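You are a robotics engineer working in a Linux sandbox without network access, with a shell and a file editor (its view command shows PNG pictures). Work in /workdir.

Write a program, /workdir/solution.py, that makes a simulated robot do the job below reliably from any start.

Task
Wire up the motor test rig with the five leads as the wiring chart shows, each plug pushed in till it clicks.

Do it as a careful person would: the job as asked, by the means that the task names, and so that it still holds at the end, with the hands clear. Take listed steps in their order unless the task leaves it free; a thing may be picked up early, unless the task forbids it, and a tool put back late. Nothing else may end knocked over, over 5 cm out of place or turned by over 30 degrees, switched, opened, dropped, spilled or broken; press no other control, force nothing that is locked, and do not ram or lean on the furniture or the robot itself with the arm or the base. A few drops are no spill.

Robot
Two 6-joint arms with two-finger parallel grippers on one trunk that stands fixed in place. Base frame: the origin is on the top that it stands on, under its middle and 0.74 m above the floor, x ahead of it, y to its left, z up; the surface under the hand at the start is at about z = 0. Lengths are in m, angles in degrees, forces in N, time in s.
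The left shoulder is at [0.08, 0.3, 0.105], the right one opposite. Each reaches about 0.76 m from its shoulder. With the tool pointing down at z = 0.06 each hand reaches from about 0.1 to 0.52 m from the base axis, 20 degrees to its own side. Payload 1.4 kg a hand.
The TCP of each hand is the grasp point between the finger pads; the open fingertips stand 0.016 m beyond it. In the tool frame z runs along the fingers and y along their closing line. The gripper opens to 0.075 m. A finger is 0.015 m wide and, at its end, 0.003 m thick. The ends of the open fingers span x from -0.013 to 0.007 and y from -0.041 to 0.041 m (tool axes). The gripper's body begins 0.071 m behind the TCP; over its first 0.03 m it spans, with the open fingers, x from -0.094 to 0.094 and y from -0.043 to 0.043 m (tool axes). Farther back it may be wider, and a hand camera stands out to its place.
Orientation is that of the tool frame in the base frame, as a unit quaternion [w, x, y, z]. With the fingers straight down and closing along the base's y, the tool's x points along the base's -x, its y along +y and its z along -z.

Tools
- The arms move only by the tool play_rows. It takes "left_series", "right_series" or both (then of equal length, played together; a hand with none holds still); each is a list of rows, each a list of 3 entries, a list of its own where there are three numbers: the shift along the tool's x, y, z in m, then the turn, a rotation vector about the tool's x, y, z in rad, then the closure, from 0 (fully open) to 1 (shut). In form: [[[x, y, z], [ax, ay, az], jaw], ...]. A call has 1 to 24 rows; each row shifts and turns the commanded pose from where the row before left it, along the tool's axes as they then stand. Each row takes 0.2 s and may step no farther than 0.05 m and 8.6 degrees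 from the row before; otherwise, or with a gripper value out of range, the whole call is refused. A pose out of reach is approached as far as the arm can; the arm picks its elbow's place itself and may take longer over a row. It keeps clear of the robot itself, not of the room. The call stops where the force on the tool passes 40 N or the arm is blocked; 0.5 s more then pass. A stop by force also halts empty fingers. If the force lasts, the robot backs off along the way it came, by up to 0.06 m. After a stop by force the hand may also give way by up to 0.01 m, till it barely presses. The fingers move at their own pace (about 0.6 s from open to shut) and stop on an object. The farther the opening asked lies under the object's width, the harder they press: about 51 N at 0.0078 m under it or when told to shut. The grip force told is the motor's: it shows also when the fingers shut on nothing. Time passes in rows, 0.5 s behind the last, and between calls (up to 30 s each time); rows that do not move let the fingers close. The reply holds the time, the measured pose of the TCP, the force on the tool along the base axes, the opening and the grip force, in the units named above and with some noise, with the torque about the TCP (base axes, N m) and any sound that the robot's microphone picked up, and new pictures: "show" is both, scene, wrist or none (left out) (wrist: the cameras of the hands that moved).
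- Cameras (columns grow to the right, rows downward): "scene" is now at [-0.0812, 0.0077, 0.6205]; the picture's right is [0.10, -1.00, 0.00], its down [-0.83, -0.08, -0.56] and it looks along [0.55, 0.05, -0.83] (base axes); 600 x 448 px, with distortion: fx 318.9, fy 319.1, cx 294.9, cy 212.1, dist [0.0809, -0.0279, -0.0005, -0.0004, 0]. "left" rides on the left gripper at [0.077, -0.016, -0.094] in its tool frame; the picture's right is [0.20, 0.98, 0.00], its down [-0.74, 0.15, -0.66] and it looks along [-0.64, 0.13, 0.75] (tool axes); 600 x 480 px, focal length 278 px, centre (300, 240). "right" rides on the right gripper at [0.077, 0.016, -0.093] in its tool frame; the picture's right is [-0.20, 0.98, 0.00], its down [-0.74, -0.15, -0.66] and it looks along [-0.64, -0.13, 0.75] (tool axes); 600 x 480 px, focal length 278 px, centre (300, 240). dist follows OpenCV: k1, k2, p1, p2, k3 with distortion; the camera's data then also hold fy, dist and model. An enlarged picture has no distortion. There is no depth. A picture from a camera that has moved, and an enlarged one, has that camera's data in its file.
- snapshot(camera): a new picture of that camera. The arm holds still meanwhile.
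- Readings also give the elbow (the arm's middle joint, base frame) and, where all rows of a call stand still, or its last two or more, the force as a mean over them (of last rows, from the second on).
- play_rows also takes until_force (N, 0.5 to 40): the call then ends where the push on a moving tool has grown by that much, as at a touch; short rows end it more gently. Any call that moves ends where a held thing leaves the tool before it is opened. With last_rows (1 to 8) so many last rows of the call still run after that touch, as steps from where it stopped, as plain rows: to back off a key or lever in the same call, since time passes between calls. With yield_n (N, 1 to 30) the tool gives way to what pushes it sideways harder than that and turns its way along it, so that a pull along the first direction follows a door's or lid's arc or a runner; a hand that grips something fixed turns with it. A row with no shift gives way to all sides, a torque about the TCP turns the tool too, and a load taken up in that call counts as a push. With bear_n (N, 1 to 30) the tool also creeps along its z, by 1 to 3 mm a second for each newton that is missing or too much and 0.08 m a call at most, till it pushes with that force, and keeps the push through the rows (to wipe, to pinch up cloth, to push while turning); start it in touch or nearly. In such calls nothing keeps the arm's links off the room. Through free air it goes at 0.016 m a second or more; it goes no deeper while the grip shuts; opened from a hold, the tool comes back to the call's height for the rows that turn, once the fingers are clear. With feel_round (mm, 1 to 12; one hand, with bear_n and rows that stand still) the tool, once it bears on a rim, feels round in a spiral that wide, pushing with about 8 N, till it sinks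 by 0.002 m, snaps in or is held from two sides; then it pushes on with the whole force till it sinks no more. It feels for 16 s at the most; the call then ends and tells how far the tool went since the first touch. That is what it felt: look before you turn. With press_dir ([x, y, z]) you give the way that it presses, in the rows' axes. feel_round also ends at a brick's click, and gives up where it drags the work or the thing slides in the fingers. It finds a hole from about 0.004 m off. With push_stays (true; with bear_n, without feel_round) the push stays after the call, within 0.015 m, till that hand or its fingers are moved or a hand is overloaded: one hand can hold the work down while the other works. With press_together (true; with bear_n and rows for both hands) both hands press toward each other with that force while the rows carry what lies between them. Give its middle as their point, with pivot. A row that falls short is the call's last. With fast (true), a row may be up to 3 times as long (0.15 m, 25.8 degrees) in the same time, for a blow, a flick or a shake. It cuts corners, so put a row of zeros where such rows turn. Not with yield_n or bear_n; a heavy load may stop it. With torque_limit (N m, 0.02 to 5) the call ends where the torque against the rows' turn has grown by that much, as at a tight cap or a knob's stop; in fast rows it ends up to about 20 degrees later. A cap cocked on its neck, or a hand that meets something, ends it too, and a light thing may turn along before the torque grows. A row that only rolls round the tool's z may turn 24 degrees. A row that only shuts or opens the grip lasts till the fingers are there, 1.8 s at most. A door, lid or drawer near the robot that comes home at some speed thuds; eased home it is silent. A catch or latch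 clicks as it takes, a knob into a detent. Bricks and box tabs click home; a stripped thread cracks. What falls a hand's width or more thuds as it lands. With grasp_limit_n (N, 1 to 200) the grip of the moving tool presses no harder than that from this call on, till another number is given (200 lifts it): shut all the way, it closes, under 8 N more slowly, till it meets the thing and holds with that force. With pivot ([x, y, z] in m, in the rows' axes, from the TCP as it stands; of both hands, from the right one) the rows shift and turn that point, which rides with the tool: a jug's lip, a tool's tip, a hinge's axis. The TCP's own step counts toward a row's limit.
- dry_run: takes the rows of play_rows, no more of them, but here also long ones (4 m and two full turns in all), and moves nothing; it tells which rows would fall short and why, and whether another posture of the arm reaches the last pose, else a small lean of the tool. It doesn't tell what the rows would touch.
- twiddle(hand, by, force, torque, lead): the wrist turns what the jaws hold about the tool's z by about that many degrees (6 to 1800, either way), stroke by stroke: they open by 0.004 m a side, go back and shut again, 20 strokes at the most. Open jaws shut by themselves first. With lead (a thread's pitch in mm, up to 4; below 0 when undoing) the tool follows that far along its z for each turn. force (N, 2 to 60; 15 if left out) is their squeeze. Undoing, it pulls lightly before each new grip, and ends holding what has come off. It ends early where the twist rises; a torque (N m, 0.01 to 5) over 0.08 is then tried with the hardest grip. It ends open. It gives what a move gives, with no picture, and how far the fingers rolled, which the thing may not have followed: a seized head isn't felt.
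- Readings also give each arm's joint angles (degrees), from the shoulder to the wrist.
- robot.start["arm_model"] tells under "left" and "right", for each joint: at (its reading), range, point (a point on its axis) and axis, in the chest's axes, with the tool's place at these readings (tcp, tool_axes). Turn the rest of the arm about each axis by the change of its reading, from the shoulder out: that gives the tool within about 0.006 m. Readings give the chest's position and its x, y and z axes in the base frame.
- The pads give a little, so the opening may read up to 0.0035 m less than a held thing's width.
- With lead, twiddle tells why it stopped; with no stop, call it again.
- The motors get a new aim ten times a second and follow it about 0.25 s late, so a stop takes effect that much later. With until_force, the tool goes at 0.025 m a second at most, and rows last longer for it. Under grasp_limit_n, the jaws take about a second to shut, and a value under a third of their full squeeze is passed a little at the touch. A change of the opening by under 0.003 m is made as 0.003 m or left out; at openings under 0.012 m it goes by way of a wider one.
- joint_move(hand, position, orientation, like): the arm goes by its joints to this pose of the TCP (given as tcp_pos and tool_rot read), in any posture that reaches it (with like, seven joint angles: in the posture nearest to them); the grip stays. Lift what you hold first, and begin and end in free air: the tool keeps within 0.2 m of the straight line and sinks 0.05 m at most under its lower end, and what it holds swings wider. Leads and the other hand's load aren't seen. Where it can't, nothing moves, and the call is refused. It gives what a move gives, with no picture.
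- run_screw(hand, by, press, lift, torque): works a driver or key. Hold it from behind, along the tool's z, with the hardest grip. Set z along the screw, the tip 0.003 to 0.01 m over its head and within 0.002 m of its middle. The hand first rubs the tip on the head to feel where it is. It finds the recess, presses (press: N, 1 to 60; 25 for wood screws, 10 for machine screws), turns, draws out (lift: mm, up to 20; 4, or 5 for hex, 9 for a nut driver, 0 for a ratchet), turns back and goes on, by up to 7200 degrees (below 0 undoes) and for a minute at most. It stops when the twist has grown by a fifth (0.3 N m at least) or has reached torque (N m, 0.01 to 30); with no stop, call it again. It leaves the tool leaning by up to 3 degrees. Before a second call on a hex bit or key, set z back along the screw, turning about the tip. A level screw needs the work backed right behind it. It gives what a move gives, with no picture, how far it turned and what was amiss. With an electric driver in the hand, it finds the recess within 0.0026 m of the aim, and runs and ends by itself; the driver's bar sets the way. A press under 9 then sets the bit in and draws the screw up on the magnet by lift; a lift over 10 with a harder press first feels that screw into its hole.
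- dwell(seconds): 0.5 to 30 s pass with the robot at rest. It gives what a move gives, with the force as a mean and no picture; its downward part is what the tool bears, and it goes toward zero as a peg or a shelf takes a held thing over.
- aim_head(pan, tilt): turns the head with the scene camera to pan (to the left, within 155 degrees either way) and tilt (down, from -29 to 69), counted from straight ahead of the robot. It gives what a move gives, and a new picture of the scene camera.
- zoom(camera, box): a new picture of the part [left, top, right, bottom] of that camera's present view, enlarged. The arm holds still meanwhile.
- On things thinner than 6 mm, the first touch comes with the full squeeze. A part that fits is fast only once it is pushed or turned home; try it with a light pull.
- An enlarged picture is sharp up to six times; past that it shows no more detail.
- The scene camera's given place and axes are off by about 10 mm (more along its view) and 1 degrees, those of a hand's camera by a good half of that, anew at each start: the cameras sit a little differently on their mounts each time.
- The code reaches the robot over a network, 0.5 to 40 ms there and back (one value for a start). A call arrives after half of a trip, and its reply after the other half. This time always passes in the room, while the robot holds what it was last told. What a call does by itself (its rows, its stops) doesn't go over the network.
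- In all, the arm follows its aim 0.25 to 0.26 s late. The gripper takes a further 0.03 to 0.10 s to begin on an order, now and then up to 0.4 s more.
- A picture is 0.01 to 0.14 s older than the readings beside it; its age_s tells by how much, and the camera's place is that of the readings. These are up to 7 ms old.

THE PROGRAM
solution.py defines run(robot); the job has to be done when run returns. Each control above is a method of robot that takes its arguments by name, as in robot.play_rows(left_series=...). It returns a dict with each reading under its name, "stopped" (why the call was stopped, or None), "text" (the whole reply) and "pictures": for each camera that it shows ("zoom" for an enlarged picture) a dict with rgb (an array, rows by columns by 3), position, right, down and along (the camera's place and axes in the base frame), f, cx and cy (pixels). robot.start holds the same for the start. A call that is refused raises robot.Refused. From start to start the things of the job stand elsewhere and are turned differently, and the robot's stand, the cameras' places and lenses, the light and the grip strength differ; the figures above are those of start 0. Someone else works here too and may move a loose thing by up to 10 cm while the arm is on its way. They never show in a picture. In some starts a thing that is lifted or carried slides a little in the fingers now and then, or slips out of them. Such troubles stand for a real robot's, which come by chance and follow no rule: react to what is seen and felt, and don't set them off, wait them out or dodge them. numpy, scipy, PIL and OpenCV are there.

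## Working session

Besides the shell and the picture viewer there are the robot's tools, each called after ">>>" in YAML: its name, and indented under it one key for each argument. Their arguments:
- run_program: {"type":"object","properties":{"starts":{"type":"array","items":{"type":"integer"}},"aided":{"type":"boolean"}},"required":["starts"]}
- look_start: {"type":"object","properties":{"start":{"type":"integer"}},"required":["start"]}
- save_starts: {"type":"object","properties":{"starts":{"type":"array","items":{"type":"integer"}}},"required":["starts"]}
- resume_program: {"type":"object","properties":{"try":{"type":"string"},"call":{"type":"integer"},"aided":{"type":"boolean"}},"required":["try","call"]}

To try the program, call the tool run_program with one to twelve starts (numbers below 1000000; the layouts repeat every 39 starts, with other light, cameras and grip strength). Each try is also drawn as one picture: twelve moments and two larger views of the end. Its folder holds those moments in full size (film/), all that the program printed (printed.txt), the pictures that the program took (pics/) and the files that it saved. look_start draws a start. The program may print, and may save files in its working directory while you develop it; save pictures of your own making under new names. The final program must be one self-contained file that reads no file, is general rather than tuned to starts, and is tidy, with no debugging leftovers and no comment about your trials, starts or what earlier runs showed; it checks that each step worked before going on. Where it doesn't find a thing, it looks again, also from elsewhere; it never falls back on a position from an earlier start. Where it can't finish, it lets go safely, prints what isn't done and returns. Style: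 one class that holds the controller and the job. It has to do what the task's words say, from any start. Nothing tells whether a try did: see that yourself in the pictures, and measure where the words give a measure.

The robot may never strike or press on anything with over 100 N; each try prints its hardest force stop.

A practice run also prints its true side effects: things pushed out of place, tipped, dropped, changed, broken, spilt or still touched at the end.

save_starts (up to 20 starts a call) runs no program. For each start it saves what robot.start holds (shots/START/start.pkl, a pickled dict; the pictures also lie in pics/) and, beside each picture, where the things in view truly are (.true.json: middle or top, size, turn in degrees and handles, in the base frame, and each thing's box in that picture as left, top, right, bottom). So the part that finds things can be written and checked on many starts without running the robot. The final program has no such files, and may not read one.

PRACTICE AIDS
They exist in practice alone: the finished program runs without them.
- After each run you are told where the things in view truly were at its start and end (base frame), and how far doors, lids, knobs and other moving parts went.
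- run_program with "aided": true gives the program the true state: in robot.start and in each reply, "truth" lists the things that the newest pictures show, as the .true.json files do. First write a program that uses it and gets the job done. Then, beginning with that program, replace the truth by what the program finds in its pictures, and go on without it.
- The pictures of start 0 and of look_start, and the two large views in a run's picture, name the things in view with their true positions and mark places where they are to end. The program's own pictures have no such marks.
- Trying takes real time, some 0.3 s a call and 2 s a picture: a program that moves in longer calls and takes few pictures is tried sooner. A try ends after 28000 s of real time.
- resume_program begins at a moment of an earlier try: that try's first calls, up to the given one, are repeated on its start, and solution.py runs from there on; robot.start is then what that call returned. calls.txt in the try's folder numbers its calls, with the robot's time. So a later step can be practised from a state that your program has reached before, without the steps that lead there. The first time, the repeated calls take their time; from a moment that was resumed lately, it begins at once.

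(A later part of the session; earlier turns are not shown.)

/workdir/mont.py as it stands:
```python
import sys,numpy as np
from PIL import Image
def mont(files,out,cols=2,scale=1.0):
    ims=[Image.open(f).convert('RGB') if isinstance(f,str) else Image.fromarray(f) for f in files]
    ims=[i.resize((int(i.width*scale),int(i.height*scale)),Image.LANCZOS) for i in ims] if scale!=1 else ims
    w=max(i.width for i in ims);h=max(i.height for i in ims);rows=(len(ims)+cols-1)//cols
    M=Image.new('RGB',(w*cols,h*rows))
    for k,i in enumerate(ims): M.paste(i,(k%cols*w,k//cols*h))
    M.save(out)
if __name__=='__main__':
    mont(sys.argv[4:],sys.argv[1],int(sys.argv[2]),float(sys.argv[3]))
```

```bash
cd /workdir/runs/007_start0; grep -v taken dev.txt | sed -e 's/left cmd//' -e 's/  */ /g' -e 's/rig \[.*//' -e 's/ w 0.*None//' | cut -c1-130; cd pics; python3 /workdir/mont.py /workdir/tmp/a.png 4 0.75 $(ls *zoom.png | tail -40 | sed -n '1p;2p;15p;16p;25p;26p;39p;40p')
```

```text
 tip [-30.39 -3.38 -4.4 ] ang [-0.97 1.08] inhand [-13.65 -5.09 22.29] 0.63 [1.1 1. 0. 1. 1.1] 
4 [360.44 39.61 44.13] err [-1. -0. 3.1] [-0.33 -1.04 0.48] F [-2.5, 2.4, -1.4] 14.6
 tip [-12.46 -5.47 0.02] ang [-0.49 0.36] inhand [-13.43 -5.13 22.05] 0.56 [1. 1. 1. 0.85 1.1 ] 
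7 [361.18 45.25 44.17] err [-0.2 -1.5 2.9] [-0.29 -0.94 0.62] F [-0.8, 0.4, -0.7] 15.7
 tip [-11.35 -1.72 -0.54] ang [0.25 0.03] inhand [-13.41 -5.16 22.04] 0.55 [1.1 1. 0.85 1. 1.1 ] 
10 [360.52 47.01 44.58] err [ 0.6 -2.9 2.5] [-0.27 -0.57 0.53] F [-0.1, -1.2, -0.3] 16.8
 tip [-11.29 -1.51 -0.57] ang [ 0.36 -0.08] inhand [-13.37 -5.17 21.99] 0.55 [1.1 1. 0.85 1. 1.1 ] 
13 [359.75 48.5 44.99] err [ 1.8 -3.6 2.1] [-0.27 -0.21 0.44] F [-0.6, -0.7, -0.5] 17.8
 tip [-10.86 -0.69 -0.62] ang [0.42 0.12] inhand [-13.35 -5.13 21.99] 0.55 [1.1 1. 0.75 1. 1.1 ] 
16 [358.53 49.29 45.45] err [-0.7 -1. -2.7] [0.37 0.79 0.27] F [0.6, -1.2, 0.6] 18.9
 tip [-13.83 2.8 -6.03] ang [0.68 0.01] inhand [-13.68 -5.06 22.39] 0.56 [1.1 1. 0. 0.55 1.1 ] 
19 [368.43 46.45 50.63] err [-4.5 -0.9 -2.3] [-0.07 0.43 0.09] F [-0.5, 0.1, -0.5] 19.9
 tip [-8.85 -0.29 0.91] ang [ 0.21 -0.52] inhand [-13.32 -5.16 21.98] 0.56 [1.1 1. 1. 0.75 1.1 ] 
22 [373.12 46.38 49.35] err [-4.6 -1.6 2.7] [-0.62 0.16 -0.05] F [-2.1, 1.1, -1.4] 21.0
 tip [-4.35 -0.99 4.86] ang [-0.09 -0.33] inhand [-13.22 -5.21 21.88] 0.56 [0.85 1. 1. 0. 1.1 ] 
25 [373.22 47.09 44.51] err [-4.6 -1.7 5.2] [-0.43 0.4 -0.23] F [-1.2, 0.9, -0.3] 22.1
 tip [-4.24 -0.23 2.24] ang [ 0.74 -0.01] inhand [-13.14 -5.19 22.1 ] 0.56 [0.9 1. 1. 0.5 1.1] 
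28 [373.11 47.25 41.9 ] err [-4.5 -2.3 7.7] [-0.53 1.14 -0.28] F [-0.3, -0.4, 1.5] 23.1
 tip [-4.35 -0.44 2.28] ang [ 0.77 -0.08] inhand [-13.08 -5.2 22.02] 0.56 [0.85 1. 1. 0.55 1.1 ] 
31 [373.09 47.58 39.24] err [-4.5 -2.6 9.8] [-0.84 1.34 -0.54] F [-0.9, -0.8, 6.7] 24.1
 tip [-4.24 -0.46 2.04] ang [ 0.39 -0.11] inhand [-13.09 -5.21 22.03] 0.57 [0.85 1. 1. 0.6 1.1 ] 
34 [373.11 47.93 37. ] err [-4.4 -2.7 11.8] [-1.08 1.5 -0.59] F [-1.6, -0.7, 8.0] 25.2
 tip [-4.24 -0.46 1.95] ang [ 0.1 -0.15] inhand [-13.09 -5.22 22.03] 0.60 [0.85 1. 1. 0.6 1.1 ] 
37 [373.21 48.26 34.98] err [-4.6 -3.1 13.4] [-0.85 1.35 -0.82] F [-1.6, 0.1, 7.6] 26.2
 tip [-4.29 -0.47 1.88] ang [-0.39 -0.2 ] inhand [-13.08 -5.21 22.03] 0.57 [0.85 1. 1. 0.55 1.1 ] 
40 [373.51 48.59 33.27] err [-4.8 -3.2 14.9] [-1. 0.73 -0.92] F [-1.0, -1.0, 8.2] 27.3
41 [375.51 48.56 33.16] err [-6.7 -3.1 15. ] [-1. 0.73 -0.92] F [-2.8, -0.3, 8.2] 28.2
 tip [-4.25 -0.48 1.81] ang [-0.67 -0.24] inhand [-13.1 -5.23 22.04] 0.60 [0.85 1. 1. 0.65 1.1 ] 
44 [377.5 48.52 33.05] err [-8.7 -3.1 15. ] [-1. 0.73 -0.92] F [-3.6, 0.0, 6.5] 29.2
 tip [-4.25 -0.45 1.84] ang [-0.7 -0.17] inhand [-13.11 -5.2 22.02] 0.60 [0.85 1. 1. 0.6 1.1 ] 
47 [379.5 48.49 32.94] err [-10.6 -2.9 15.1] [-0.89 0.73 -0.9 ] F [-5.1, 0.8, 6.4] 30.2
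 tip [-4.23 -0.44 1.84] ang [-0.72 -0.16] inhand [-13.14 -5.19 22.05] 0.60 [0.85 1. 1. 0.65 1.1 ] 
50 [381.5 48.46 32.84] err [-12.5 -2.9 15.2] [-0.89 0.73 -0.9 ] F [-5.6, 1.1, 6.6] 31.3
 tip [-4.21 -0.45 1.82] ang [-0.74 -0.13] inhand [-13.15 -5.19 22.07] 0.60 [0.85 1. 1. 0.65 1.1 ] 
53 [383.49 48.42 32.73] err [-14.4 -2.8 15.3] [-0.76 0.96 -1. ] F [-5.9, 1.5, 5.3] 32.4
 tip [-4.22 -0.43 1.84] ang [-0.62 -0.07] inhand [-13.15 -5.16 22.05] 0.59 [0.85 1. 1. 0.65 1.1 ] 
56 [385.49 48.39 32.62] err [-16.4 -2.7 15.4] [-0.87 1.2 -1.01] F [-6.7, 3.2, 5.6] 33.4
 tip [-4.26 -0.43 1.9 ] ang [-0.06 -0.04] inhand [-13.08 -5.17 21.97] 0.59 [0.85 1. 1. 0.65 1.1 ] 
59 [387.49 48.36 32.51] err [-18.2 -2.7 15.6] [-0.85 1.65 -1.12] F [-5.9, 1.1, 6.5] 34.5
 tip [-4.11 -0.44 1.85] ang [ 0.22 -0.14] inhand [-13.15 -5.17 22.06] 0.59 [0.85 1. 1. 0.65 1.1 ] 
62 [389.48 48.32 32.4 ] err [-20. -2.5 15.9] [-0.84 2.01 -1.24] F [-6.2, 1.1, 7.7] 35.5
 tip [-4.06 -0.4 1.89] ang [ 0.65 -0.28] inhand [-13.17 -5.15 22.06] 0.60 [0.85 1. 1. 0.6 1.1 ] 
65 [392.48 48.27 32.25] err [-22.7 -2.4 16.4] [-0.61 2.58 -1.2 ] F [-8.1, 1.6, 7.3] 36.6
 tip [-4.02 -0.44 1.92] ang [ 1.26 -0.44] inhand [-13.18 -5.16 22.08] 0.57 [0.85 1. 1. 0.65 1.1 ] 
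68 [395.47 48.23 32.1 ] err [-25.5 -2.3 16.8] [-0.69 2.92 -1.44] F [-8.1, 1.6, 7.5] 37.6
 tip [-3.92 -0.42 1.92] ang [ 1.62 -0.54] inhand [-13.19 -5.16 22.07] 0.60 [0.85 1. 1. 0.6 1.1 ] 
71 [398.47 48.18 31.95] err [-28.2 -2.2 17.1] [-0.68 3.5 -1.56] F [-8.9, 1.3, 7.2] 38.7
 tip [-3.84 -0.42 1.93] ang [ 2.31 -0.71] inhand [-13.2 -5.16 22.09] 0.59 [0.85 1. 1. 0.6 1.1 ] 
74 [401.47 48.14 31.81] err [-30.8 -2.3 17.4] [-0.55 4.2 -1.65] F [-8.7, 1.4, 8.5] 39.8
 tip [-3.71 -0.42 1.92] ang [ 2.92 -0.86] inhand [-13.22 -5.15 22.1 ] 0.61 [0.85 1. 1. 0.6 1.1 ] 
77 [404.46 48.09 31.67] err [-33.6 -2.2 17.7] [-0.53 4.54 -1.76] F [-9.0, 1.9, 8.3] 40.8
 tip [-3.74 -0.42 1.97] ang [ 3.43 -1.06] inhand [-13.19 -5.17 22.07] 0.57 [0.8 1. 1. 0.6 1.1] 
80 [407.46 48.05 31.54] err [-36.3 -2.2 18.1] [-0.39 5.12 -1.97] F [-10.0, 1.3, 7.6] 41.9
 tip [-3.6 -0.43 1.99] ang [ 4.02 -1.11] inhand [-13.25 -5.15 22.13] 0.59 [0.75 1. 1. 0.6 1.1 ] 
83 [410.46 48.01 31.4 ] err [-39. -1.9 18.5] [-0.27 5.58 -1.95] F [-11.2, 1.6, 9.0] 43.0
 tip [-3.67 -0.4 2.18] ang [ 4.54 -1.11] inhand [-13.24 -5.14 22.11] 0.60 [0.85 1. 1. 0.6 1.1 ] 
86 [413.45 47.97 31.27] err [-42. -1.9 18.9] [-0.16 6.15 -1.94] F [-11.1, 0.7, 8.9] 44.0
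 tip [-3.86 -0.38 2.26] ang [ 5.16 -1.09] inhand [-13.26 -5.15 22.13] 0.61 [0.85 1. 1. 0.6 1.1 ] 
89 [416.45 47.93 31.15] err [-45. -1.7 19.3] [-0.05 6.62 -1.92] F [-11.7, 1.5, 9.8] 45.1
 tip [-4.06 -0.35 2.21] ang [ 5.69 -1.12] inhand [-13.27 -5.17 22.14] 0.60 [0.85 1. 1. 0.6 1.1 ] 
92 [419.45 47.9 31.03] err [-47.9 -1.9 19.7] [ 0.18 7.3 -1.88] F [-13.6, 1.6, 9.7] 46.1
 tip [-4.37 -0.25 2.18] ang [ 6.39 -1.06] inhand [-13.25 -5.15 22.13] 0.57 [0.85 1. 1. 0.65 1.1 ] 
95 [422.45 47.86 30.9 ] err [-50.9 -1.8 20.1] [ 0.31 8.11 -1.98] F [-13.3, 2.2, 9.9] 47.2
 tip [-4.75 -0.17 2.23] ang [ 7.19 -1.21] inhand [-13.28 -5.17 22.15] 0.54 [0.85 1. 1. 0.65 1.1 ] 
98 [425.44 47.83 30.78] err [-53.9 -1.7 20.4] [ 0.31 8.57 -1.98] F [-13.3, 0.9, 9.0] 48.2
 tip [-4.89 -0.12 2.21] ang [ 7.64 -1.21] inhand [-13.33 -5.12 22.2 ] 0.55 [0.85 1. 1. 0.65 1.1 ] 
101 [428.44 47.8 30.67] err [-56.9 -1.3 20.8] [ 0.32 9.26 -2.09] F [-13.3, 1.5, 10.1] 49.3
 tip [-5.2 -0.2 2.27] ang [ 8.4 -1.4] inhand [-13.34 -5.18 22.2 ] 0.54 [0.85 1. 1. 0.6 1.1 ] 
104 [431.44 47.77 30.56] err [-59.9 -1.3 21.2] [ 0.34 9.84 -2.2 ] F [-15.0, -0.1, 10.1] 50.4
 tip [-5.52 -0.13 2.32] ang [ 9.12 -1.41] inhand [-13.32 -5.15 22.19] 0.56 [0.85 1. 1. 0.65 1.1 ] 
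```

View /workdir/tmp/a.png

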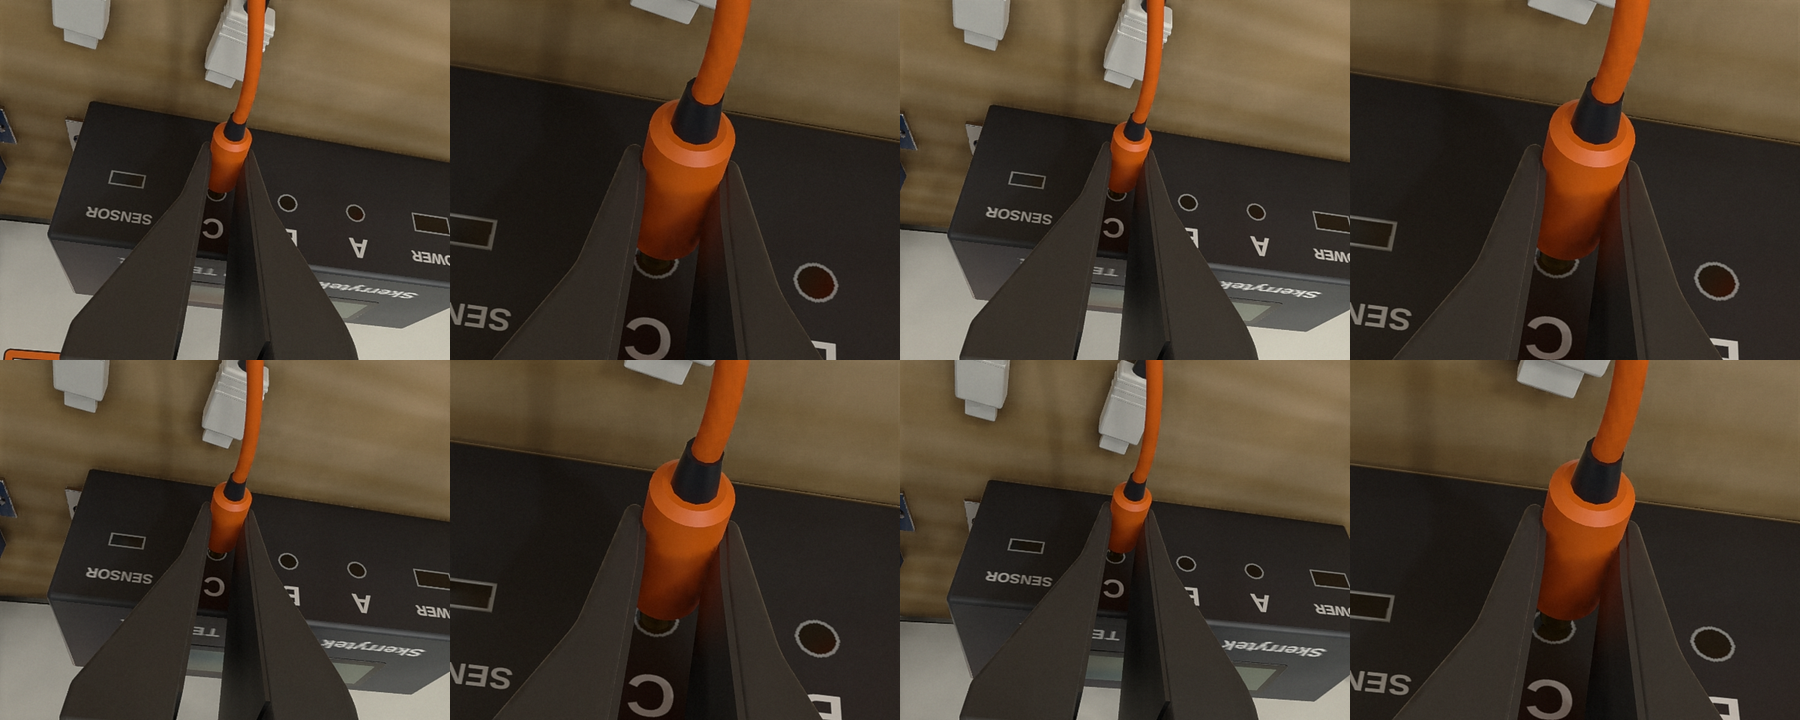

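```bash
cd /workdir; ls; wc -l *.py; cat vis.py
```

```text
__pycache__
dev.py
draw.py
geo.py
mont.py
pics
runs
sheet.py
shots
solution.py
start0
t_ba.py
t_col.py
t_held.py
t_plug.py
t_rig.py
tmp
vis.py
vis0.py
   53 dev.py
   14 draw.py
   10 geo.py
   11 mont.py
   11 sheet.py
   37 solution.py
   36 t_ba.py
   26 t_col.py
   33 t_held.py
   61 t_plug.py
   23 t_rig.py
  452 vis.py
   16 vis0.py
  783 total
import itertools
from types import SimpleNamespace as Record
import cv2
import numpy as np
from scipy.spatial.transform import Rotation

MM = 0.001
DEG = np.pi / 180
SOCKET_Z = 34.5 * MM
RIMS = {"round": (3.55 * MM, 3.55 * MM), "power": (7.8 * MM, 3.9 * MM), "sensor": (5.95 * MM, 2.65 * MM)}
RIM_WIDTH = 0.7 * MM
SOCKETS = {
    "supply OUTPUT": (164.2 * MM, "power", "yellow"),
    "tester POWER": (61 * MM, "power", "yellow"),
    "tester A": (28 * MM, "round", "blue"),
    "tester B": (0 * MM, "round", "red"),
    "tester C": (-28 * MM, "round", "orange"),
    "tester SENSOR": (-61 * MM, "sensor", "white"),
    "motor SENSOR": (-152.9 * MM, "sensor", "white"),
    "motor A": (-186.8 * MM, "round", "blue"),
    "motor B": (-214.7 * MM, "round", "red"),
    "motor C": (-242.7 * MM, "round", "orange"),
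}
BOXES = ((135 * MM, 194 * MM), (-82 * MM, 82 * MM), (-260 * MM, -130 * MM))
FOOT = (0.6 * MM, 0.6 * MM)


def pose(rot=np.eye(3), pos=(0, 0, 0)):
    out = np.eye(4)
    out[:3, :3], out[:3, 3] = rot, pos
    return out


def inverse(t):
    return pose(t[:3, :3].T, -t[:3, :3].T @ t[:3, 3])


def apply(t, points):
    return np.asarray(points, float) @ t[:3, :3].T + t[:3, 3]


def turn(vector):
    return Rotation.from_rotvec(vector).as_matrix()


def turn_of(rot):
    return Rotation.from_matrix(rot).as_rotvec()


def unit(v):
    return v / np.maximum(np.linalg.norm(v, axis=-1, keepdims=True), 1e-12)


def make_view(picture):
    axes = np.array([picture["right"], picture["down"], picture["along"]]).T
    rgb = picture["rgb"].astype(np.float32)
    return Record(rgb=rgb, soft=cv2.GaussianBlur(rgb, (0, 0), 0.7), wood=bench_colour(rgb), f=picture["f"],
                  centre=np.array([picture["cx"], picture["cy"]]) - 0.5,
                  read=pose(Rotation.from_matrix(axes).as_matrix(), picture["position"]))


def project(view, points):
    return points[..., :2] / np.maximum(points[..., 2:], 0.01) * view.f + view.centre


def in_picture(view, uv, margin=0.0):
    height, width = view.rgb.shape[:2]
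    return (uv >= margin).all(-1) & (uv <= np.array([width, height]) - 1 - margin).all(-1)


def sample(image, uv, border=cv2.BORDER_REPLICATE):
    uv = np.clip(uv, -2000, 4000).astype(np.float32)
    return cv2.remap(image, uv[..., 0], uv[..., 1], cv2.INTER_LINEAR, borderMode=border)


def best_peak(response, offsets):
    """Place (between samples) and height of each row's highest response."""
    rows = np.arange(len(response))
    k = np.clip(response.argmax(1), 1, response.shape[1] - 2)
    a, b, c = response[rows, k - 1], response[rows, k], response[rows, k + 1]
    shift = np.clip(0.5 * (a - c) / np.minimum(a - 2 * b + c, -1e-6), -1, 1)
    return offsets[k] + shift * (offsets[1] - offsets[0]), np.where((b >= a) & (b >= c), b, 0.0)


def nudged(start, pivot, delta):
    rot = turn(delta[3:])
    return start @ pose(rot, pivot + delta[:3] - rot @ pivot)


def solve_pose(marks, start, pivot, sigma, delta, tolerance):
    """Robust least squares for a small change of a pose, held back by a prior."""
    for _ in range(4):
        normal = np.diag(1 / sigma ** 2)
        rhs = -delta / sigma ** 2
        now = nudged(start, pivot, delta)
        for m in marks:
            seen = m.to_camera @ now
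            cam = apply(seen, m.points)
            m.miss = ((m.found - project(m.view, cam)) * m.normals).sum(1)
            depth = cam[:, 2:]
            grad = np.hstack([m.normals, -(m.normals * cam[:, :2] / depth).sum(1, keepdims=True)])
            grad = grad * m.view.f / depth @ seen[:3, :3]
            jac = np.hstack([grad, np.cross(m.points - pivot, grad)])
            jac[:, :3] = jac[:, :3] @ turn(delta[3:]).T
            weight = m.weight / (1 + (m.miss / tolerance) ** 2) ** 2
            normal += jac.T @ (jac * weight[:, None])
            rhs += jac.T @ (weight * m.miss)
        delta = delta + np.linalg.solve(normal, rhs)
    return delta, np.linalg.inv(normal)


def rim_outline(kind):
    """Points along a socket's bright rim in the (y, z) plane, and the tangents there."""
    a, b = RIMS[kind]
    if kind == "round":
        angle = np.arange(20) * np.pi / 10
        ring = np.stack([np.cos(angle), np.sin(angle)], 1)
        return a * ring, ring[:, ::-1] * [-1, 1]
    long = [(y, side * b) for side in (-1, 1) for y in np.linspace(-a + 1.5 * MM, a - 1.5 * MM, 7)]
    short = [(side * a, z) for side in (-1, 1) for z in np.linspace(-b + 1.5 * MM, b - 1.5 * MM, 4)]
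    return np.array(long + short), np.array([(1.0, 0.0)] * len(long) + [(0.0, 1.0)] * len(short))


def rim_candidates(view, to_camera, reach):
    """Rim-like spots on the plane where the rig's front is thought to be: (y, z, kind, score)."""
    step = 0.4 * MM
    ys = np.arange(-0.26 - reach, 0.19 + reach, step)
    zs = np.arange(SOCKET_Z - reach, SOCKET_Z + reach, step)
    y, z = np.meshgrid(ys, zs)
    uv = project(view, apply(to_camera, np.stack([0 * y, y, z], -1)))
    flat = cv2.GaussianBlur(sample(view.rgb.min(2), uv), (0, 0), 0.7)
    inside = in_picture(view, uv, 4)
    found = []
    for kind, (a, b) in RIMS.items():
        best = np.zeros_like(flat)
        for sy, sz in ((1, 1), (0.9, 0.86), (1.1, 1.14)):
            ny, nz = int((a + 3 * MM) / step), int((b + 2.6 * MM) / step)
            ty, tz = np.meshgrid(np.arange(-ny, ny + 1) * step / sy, np.arange(-nz, nz + 1) * step / sz)
            away = np.hypot(ty, tz) - a if kind == "round" else np.maximum(abs(ty) - a, abs(tz) - b)
            template = np.exp(-0.5 * (away / (0.55 * MM)) ** 2) - 0.15 * (away < 0)
            score = cv2.matchTemplate(flat, template.astype(np.float32), cv2.TM_CCOEFF_NORMED)
            best = np.maximum(best, np.pad(score, ((nz, nz), (ny, ny))))
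        spread = cv2.blur(flat ** 2, (21, 15)) - cv2.blur(flat, (21, 15)) ** 2
        peaks = (best > 0.5) & (best == cv2.dilate(best, np.ones((21, 21)))) & inside & (spread > 9)
        found += [(ys[c], zs[r], kind, best[r, c]) for r, c in zip(*np.nonzero(peaks))]
    return sorted(found, key=lambda c: -c[3])[:24]


def match_rims(view, to_camera, reach):
    """The best assignment of rim candidates to sockets, as point marks for solve_pose."""
    spots = rim_candidates(view, to_camera, reach)
    if len(spots) < 2:
        return None
    place = np.array([complex(c[0], c[1]) for c in spots])
    score = np.array([c[3] for c in spots])
    model = np.array([complex(s[0], SOCKET_Z) for s in SOCKETS.values()])
    alike = np.array([[s[1] == c[2] for c in spots] for s in SOCKETS.values()])
    pairs = np.argwhere(alike & (abs(model[:, None] - place) < 1.4 * reach))
    best, chosen = 0.0, None
    for (i, a), (j, b) in itertools.combinations(pairs, 2):
        if i == j or abs(model[i] - model[j]) > 0.16:
            continue
        gain = (place[b] - place[a]) / (model[j] - model[i])
        if not 0.8 < abs(gain) < 1.25 or abs(np.angle(gain)) > 10 * DEG:
            continue
        off = abs((place[a] + gain * (model - model[i]))[:, None] - place)
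        far = np.minimum(abs(model - model[i]), abs(model - model[j]))
        off = np.where(alike, off / (2 * MM + 0.06 * far)[:, None], 9)
        nearest = off.argmin(1)
        hit = off.min(1) < 1
        total = ((score[nearest] - 0.3) * (1 - 0.3 * off.min(1) ** 2))[hit].sum()
        total -= 0.15 * (abs(place[a] - model[i]) / reach) ** 2
        if total > best:
            best, chosen = total, (model[hit], place[nearest[hit]])
    if chosen is None:
        return None
    points, spots = (np.stack([0 * c.real, c.real, c.imag], 1) for c in chosen)
    return Record(view=view, points=np.repeat(points, 2, 0), normals=np.tile(np.eye(2), (len(points), 1)),
                  found=np.repeat(project(view, apply(to_camera, spots)), 2, 0), weight=np.ones(2 * len(points)))


def rig_marks(view, to_camera, search):
    """Measures the sockets' rims and the boxes' lower edges near where they are expected."""
    points, tangents, owner = [], [], []
    for index, (y, kind, _) in enumerate(SOCKETS.values()):
        outline, tangent = rim_outline(kind)
        points.append(np.pad(outline + [y, SOCKET_Z], ((0, 0), (1, 0))))
        tangents.append(np.pad(tangent, ((0, 0), (1, 0))))
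        owner += [index] * len(outline)
    for low, high in BOXES:
        ys = np.arange(low + 5 * MM, high - 5 * MM, 4 * MM)
        points.append(np.array([(FOOT[0], y, FOOT[1]) for y in ys]))
        tangents.append(np.tile([0.0, 1.0, 0.0], (len(ys), 1)))
        owner += [-1] * len(ys)
    points, tangents, owner = np.vstack(points), np.vstack(tangents), np.array(owner)
    cam = apply(to_camera, points)
    uv = project(view, cam)
    keep = in_picture(view, uv, 5) & (cam[:, 2] > 0.04)
    if keep.sum() < 8:
        return None
    points, tangents, owner, cam, uv = (a[keep] for a in (points, tangents, owner, cam, uv))
    normals = unit(project(view, apply(to_camera, points + MM * tangents)) - uv)[:, ::-1] * [-1, 1]
    below = project(view, apply(to_camera, points - [0, 0, MM])) - uv
    normals *= np.where((normals * below).sum(1) < 0, -1, 1)[:, None]
    scale = view.f / np.median(cam[:, 2])
    width = max(1.5, 0.9 * RIM_WIDTH * scale)
    offsets = np.linspace(-1, 1, 25) * max(search * scale, 1.5)
    line = uv[:, None] + offsets[:, None] * normals[:, None]
    aside = normals[:, None] * width
    pale = cv2.GaussianBlur(view.rgb.min(2), (0, 0), 0.4 * width)
    red = cv2.GaussianBlur(np.log(view.rgb[..., 0] + 20), (0, 0), 0.8)
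    middle, before, after = (sample(pale, line + k * aside) for k in (0, -1, 1))
    ridge = (middle - 0.5 * (before + after)) / (middle + 15)
    ridge = np.where(middle > np.maximum(before, after), ridge, 0)
    step = sample(red, line + normals[:, None]) - sample(red, line - normals[:, None])
    offset, strength = best_peak(np.where(owner[:, None] >= 0, ridge, step), offsets)
    good = strength > np.where(owner >= 0, 0.08, 0.12)
    for index in range(len(SOCKETS)):
        if good[owner == index].sum() < 8:
            good[owner == index] = False
    return Record(view=view, points=points, normals=normals, found=uv + offset[:, None] * normals,
                  weight=good * np.where(owner >= 0, 4.0, 1.0), owner=owner)


def fit_rig(views, start, pivot, sigma, reach):
    """Pose of the rig in the frame in which the views' places are read."""
    delta, marks = np.zeros(6), []
    for view in views if reach else []:
        matched = match_rims(view, inverse(view.read) @ start, reach)
        if matched is not None:
            matched.to_camera = inverse(view.read)
            marks.append(matched)
    if reach and not marks:
        return None
    for tolerance in (300, 10, 3) if marks else ():
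        delta, _ = solve_pose(marks, start, pivot, sigma, delta, tolerance)
    for search, tolerance in ((2.5 * MM, 4), (1.5 * MM, 2), (1.2 * MM, 1), (0.8 * MM, 0.8)):
        marks = []
        for view in views:
            measured = rig_marks(view, inverse(view.read) @ nudged(start, pivot, delta), search)
            if measured is not None:
                measured.to_camera = inverse(view.read)
                marks.append(measured)
        delta, spread = solve_pose(marks, start, pivot, sigma, delta, tolerance)
    agree = np.zeros(len(SOCKETS))
    for m in marks:
        fits = (m.weight > 0) & (abs(m.miss) < 0.8) & (m.owner >= 0)
        agree = np.maximum(agree, np.bincount(m.owner[fits], minlength=len(SOCKETS)) / 20)
    return Record(pose=nudged(start, pivot, delta), agree=agree, spread=spread, marks=marks, delta=delta)


# Plug frame: origin at the shoulder that meets the socket's face, x towards the nose, y across the wide side.
# Body and nose are (length, width, height).
PLUGS = {
    "round": Record(body=np.array([25.9, 11.7, 11.7]) * MM, nose=np.array([8.7, 5.1, 5.1]) * MM),
    "power": Record(body=np.array([23.6, 17.6, 10.6]) * MM, nose=np.array([6.9, 13.05, 6.15]) * MM),
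    "sensor": Record(body=np.array([24.0, 14.75, 9.5]) * MM, nose=np.array([7.15, 9.75, 3.35]) * MM),
}
BOOT = np.array([8.4, 3.15, 2.25]) * MM
TRIM = np.array([1.75, 1.15, 0.15, 2.4, 3.0, 0.8]) * MM
# Per lead: its kind of plug, and its colour as log(R/G), log(B/G) beyond the bench's.
LEADS = {
    "yellow": ("power", (0.06, -1.25)),
    "white": ("sensor", (-0.16, 0.27)),
    "blue": ("round", (-0.82, 0.9)),
    "red": ("round", (1.06, 0.28)),
    "orange": ("round", (0.57, -0.6)),
}


def lathe(*rings):
    angle = np.arange(32) * np.pi / 16
    return np.vstack([np.stack([x + 0 * angle, r * np.cos(angle), r * np.sin(angle)], 1) for x, r in rings])


def block(back, front, width, height, radius=0.0):
    signs = np.array(list(itertools.product((-1, 1), repeat=3)))
    ways = unit(np.array(list(itertools.product((0, 1), repeat=3))[1:], float))
    corner = np.array([front - back, width, height]) / 2 - radius + radius * ways
    return (signs[:, None] * corner).reshape(-1, 3) + [(front + back) / 2, 0, 0]


def plug_parts(kind):
    """Convex parts of a plug, from the cord to the nose, each with the look of its surface."""
    (length, width, height), nose = PLUGS[kind].body, PLUGS[kind].nose
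    chamfer, corner, rib, first, pitch, thick = TRIM
    end = -length - BOOT[0]
    parts = [(lathe((end - 12 * MM, 2.6 * MM), (end, 2.1 * MM)), "cord"),
             (lathe((end, BOOT[2]), (-length, BOOT[1])), "dark")]
    if kind == "round":
        r = width / 2
        return parts + [(lathe((-length, r - chamfer), (chamfer - length, r), (0, r)), "own"),
                        (lathe((0, nose[1] / 2), (nose[0], nose[1] / 2)), "gold")]
    ribs = [first - length + k * pitch for k in range(3)]
    return (parts + [(block(-length, 0, width, height, corner), "own")]
            + [(block(x - thick / 2, x + thick / 2, width + 2 * rib, height + 2 * rib), "own") for x in ribs]
            + [(block(0, *nose), "own")])


def colour_features(rgb):
    level = np.log(np.maximum(rgb, 0) + 6)
    return np.stack([level[..., 0] - level[..., 1], level[..., 2] - level[..., 1], level.max(-1)], -1)


def bench_colour(rgb, usual=(0.16, -0.29, 4.95)):
    """Colour features of the wooden bench in a picture: the reference for light and colour cast."""
    features = colour_features(cv2.blur(rgb, (5, 5))[::3, ::3]).reshape(-1, 3)
    wood = np.array(usual)
    for a, b in ((0.13, 0.16), (0.06, 0.1)):
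        near = (abs(features[:, 0] - wood[0]) < a) & (abs(features[:, 1] - wood[1]) < b) & (features[:, 2] > 4.0)
        if near.sum() > 300:
            wood = np.append(np.median(features[near, :2], 0), np.percentile(features[near, 2], 65))
    return wood


def ramp(x, low, high):
    return np.clip((x - low) / (high - low), 0, 1)


def likeness(rgb, wood, look):
    """How much (0 to 1) colours look like a lead's colour, like brass or like black rubber."""
    features = colour_features(rgb) - wood
    chroma, level = features[..., :2], features[..., 2]
    grey = ramp(np.linalg.norm(chroma - LEADS["white"][1], axis=-1), 0.24, 0.1)
    if look == "white":
        return grey * ramp(level, -0.6, -0.35)
    if look == "dark":
        return ramp(level, -0.45, -0.75) * ramp(np.linalg.norm(chroma - LEADS["white"][1], axis=-1), 0.36, 0.2)
    own = np.array((0.12, -0.75) if look == "gold" else LEADS[look][1])
    along = chroma @ own / (own @ own)
    angle = abs(np.arctan2(chroma @ [-own[1], own[0]], chroma @ own))
    return ramp(along, 0.3, 0.65) * ramp(angle, 0.5, 0.3) * ramp(level, -1.5, -1.1)


def hull_of(view, to_camera, vertices):
    uv = project(view, apply(to_camera, vertices))
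    order = cv2.convexHull(uv.astype(np.float32), returnPoints=False)[:, 0]
    edges = np.roll(uv[order], -1, 0) - uv[order]
    order = order[np.linalg.norm(edges, axis=1) > 1e-3]
    edges = np.roll(uv[order], -1, 0) - uv[order]
    normals = unit(edges[:, ::-1] * [1, -1])
    normals *= np.sign(((uv[order] - uv.mean(0)) * normals).sum())
    return Record(vertices=vertices[order], uv=uv[order], normals=normals, lengths=np.linalg.norm(edges, axis=1))


def outside(hull, uv):
    """Distance in pixels by which points lie outside a convex outline (below 0: inside)."""
    return (uv @ hull.normals.T - (hull.uv * hull.normals).sum(1)).max(-1)


def plug_marks(view, to_camera, colour, search, hidden=None):
    """Measures a plug's visible outline near where it is expected."""
    parts = plug_parts(LEADS[colour][0])
    hulls = [hull_of(view, to_camera, vertices) for vertices, _ in parts]
    from_behind = inverse(to_camera)[0, 3] < -0.014
    scale = view.f / to_camera[2, 3]
    spacing, gap = max(1.5, 0.7 * MM * scale), max(1.5, 0.35 * MM * scale)
    offsets = np.linspace(-1, 1, 25) * max(search * scale, 1.5)
    out = []
    for i, (hull, (_, look)) in enumerate(zip(hulls, parts)):
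        if look == "cord":
            continue
        run = np.concatenate([[0], np.cumsum(hull.lengths)])
        at = np.arange(0.5 * spacing, run[-1], spacing)
        k = np.searchsorted(run, at, side="right") - 1
        share = ((at - run[k]) / hull.lengths[k])[:, None]
        points = hull.vertices[k] * (1 - share) + np.roll(hull.vertices, -1, 0)[k] * share
        uv, normals = project(view, apply(to_camera, points)), hull.normals[k]
        keep = in_picture(view, uv, 4)
        for j, (other, (_, other_look)) in enumerate(zip(hulls, parts)):
            if j != i and (other_look == look or (j < i) == from_behind):
                keep &= outside(other, uv + 0.5 * gap * normals) > (0 if other_look == look else 0.6 * gap)
        if hidden is not None:
            keep &= ~hidden(points)
        if not keep.any():
            continue
        points, uv, normals = points[keep], uv[keep], normals[keep]
        line = uv[:, None] + offsets[:, None] * normals[:, None]
        aside = normals[:, None]
        change = np.linalg.norm(sample(view.soft, line + aside) - sample(view.soft, line - aside), axis=-1)
        look = colour if look == "own" else look
        inner, outer = (likeness(sample(view.soft, line + k * gap * aside), view.wood, look) for k in (-1, 1))
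        gate = ramp(inner - outer, 0.1, 0.5)
        offset, strength = best_peak(change * gate * (1 - 0.3 * (offsets / offsets[-1]) ** 2), offsets)
        weight = (strength > 8) * (0.5 if look == "gold" else 1.0)
        out.append((points, normals, uv + offset[:, None] * normals, weight, np.full(len(points), i)))
    if not out:
        return None
    points, normals, found, weight, part = (np.concatenate(column) for column in zip(*out))
    return Record(view=view, points=points, normals=normals, found=found, weight=weight, part=part, scale=scale)


def fit_plug(view, start, colour, sigma, searches, hidden=None):
    """Refines a plug's pose, given in the camera's frame; tells what share of its outline is confirmed."""
    pivot, delta = np.array([-0.014, 0, 0]), np.zeros(6)
    for search in searches:
        marks = plug_marks(view, nudged(start, pivot, delta), colour, search, hidden)
        if marks is None:
            return Record(pose=start, agree=0.0)
        marks.to_camera = np.eye(4)
        tolerance = max(0.8, 0.4 * search * marks.scale)
        delta, spread = solve_pose([marks], start, pivot, sigma, delta, tolerance)
    fits = (marks.weight > 0) & (abs(marks.miss) < max(1.0, 0.25 * MM * marks.scale))
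    return Record(pose=nudged(start, pivot, delta), agree=fits.mean(), spread=spread, marks=marks, delta=delta)


def plug_probes(kind):
    """Points that show a lying plug's own colour, its dark boot, and the free bench around it."""
    (length, width, _), nose = PLUGS[kind].body, PLUGS[kind].nose
    xs = np.linspace(-length + 2.5 * MM, -1.5 * MM, 6)
    own = [(x, y * (width / 2 - 1.8 * MM), 0) for x in xs for y in (-1, 0, 1)]
    boot = [(-length - k * BOOT[0], 0, 0) for k in (0.2, 0.45, 0.7)]
    around = [(x, y * (width / 2 + 4.5 * MM), 0) for x in xs for y in (-1, 1)]
    around += [(nose[0] + 7 * MM, y * 4 * MM, 0) for y in (-1, 0, 1)]
    return np.array(own), np.array(boot), np.array(around)


def spot_plugs(view, to_camera, colour, centre, half):
    """Plugs of one colour that lie within a window of the bench: (score, pose in the rig's frame), best first."""
    kind, step = LEADS[colour][0], 1.0 * MM
    length, _, height = PLUGS[kind].body
    xs, ys = (np.arange(c - h, c + h, step) for c, h in zip(centre, half))
    x, y = np.meshgrid(xs, ys)
    cam = apply(to_camera, np.stack([x, y, 0 * x + height / 2], -1))
    uv = project(view, cam)
    seen = in_picture(view, uv) & (cam[..., 2] > 0.03)
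    flat = sample(view.soft, uv)
    own, dark = (cv2.blur((likeness(flat, view.wood, look) * seen).astype(np.float32), (2, 2))
                 for look in (colour, "dark"))
    thick = cv2.blur(own, (9, 9))
    rows, columns = np.nonzero(thick[::2, ::2] > 0.6)
    if not len(rows):
        return []
    if len(rows) > 4000:
        rows, columns = (a[:: len(rows) // 4000 + 1] for a in (rows, columns))
    places = np.stack([columns, rows], 1) * 2.0
    yaws = np.arange(36) * 10 * DEG
    scores = np.zeros((len(yaws), len(places)))
    for k, yaw in enumerate(yaws):
        rot = turn([0, 0, yaw])[:2, :2]
        body, boot, around = (places[:, None] + (p[:, :2] + [length / 2, 0]) @ rot.T / step for p in plug_probes(kind))
        scores[k] = (sample(own, body).mean(1) - sample(own, around).mean(1)
                     + 0.5 * (sample(dark, boot) - sample(own, boot)).mean(1))
    found = []
    while len(found) < 5 and scores.max() > 0.45:
        k, i = np.unravel_index(scores.argmax(), scores.shape)
        middle = np.array([xs[0], ys[0], height / 2]) + np.append(places[i], 0) * step
        rot = turn([0, 0, yaws[k]])
        found.append((scores[k, i], pose(rot, middle + rot[:, 0] * length / 2)))
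        offset = (places - places[i]) * step @ rot[:2, :2]
        scores[:, (abs(offset[:, 0]) < 0.8 * length) & (abs(offset[:, 1]) < 9 * MM)] = 0
    return found
```

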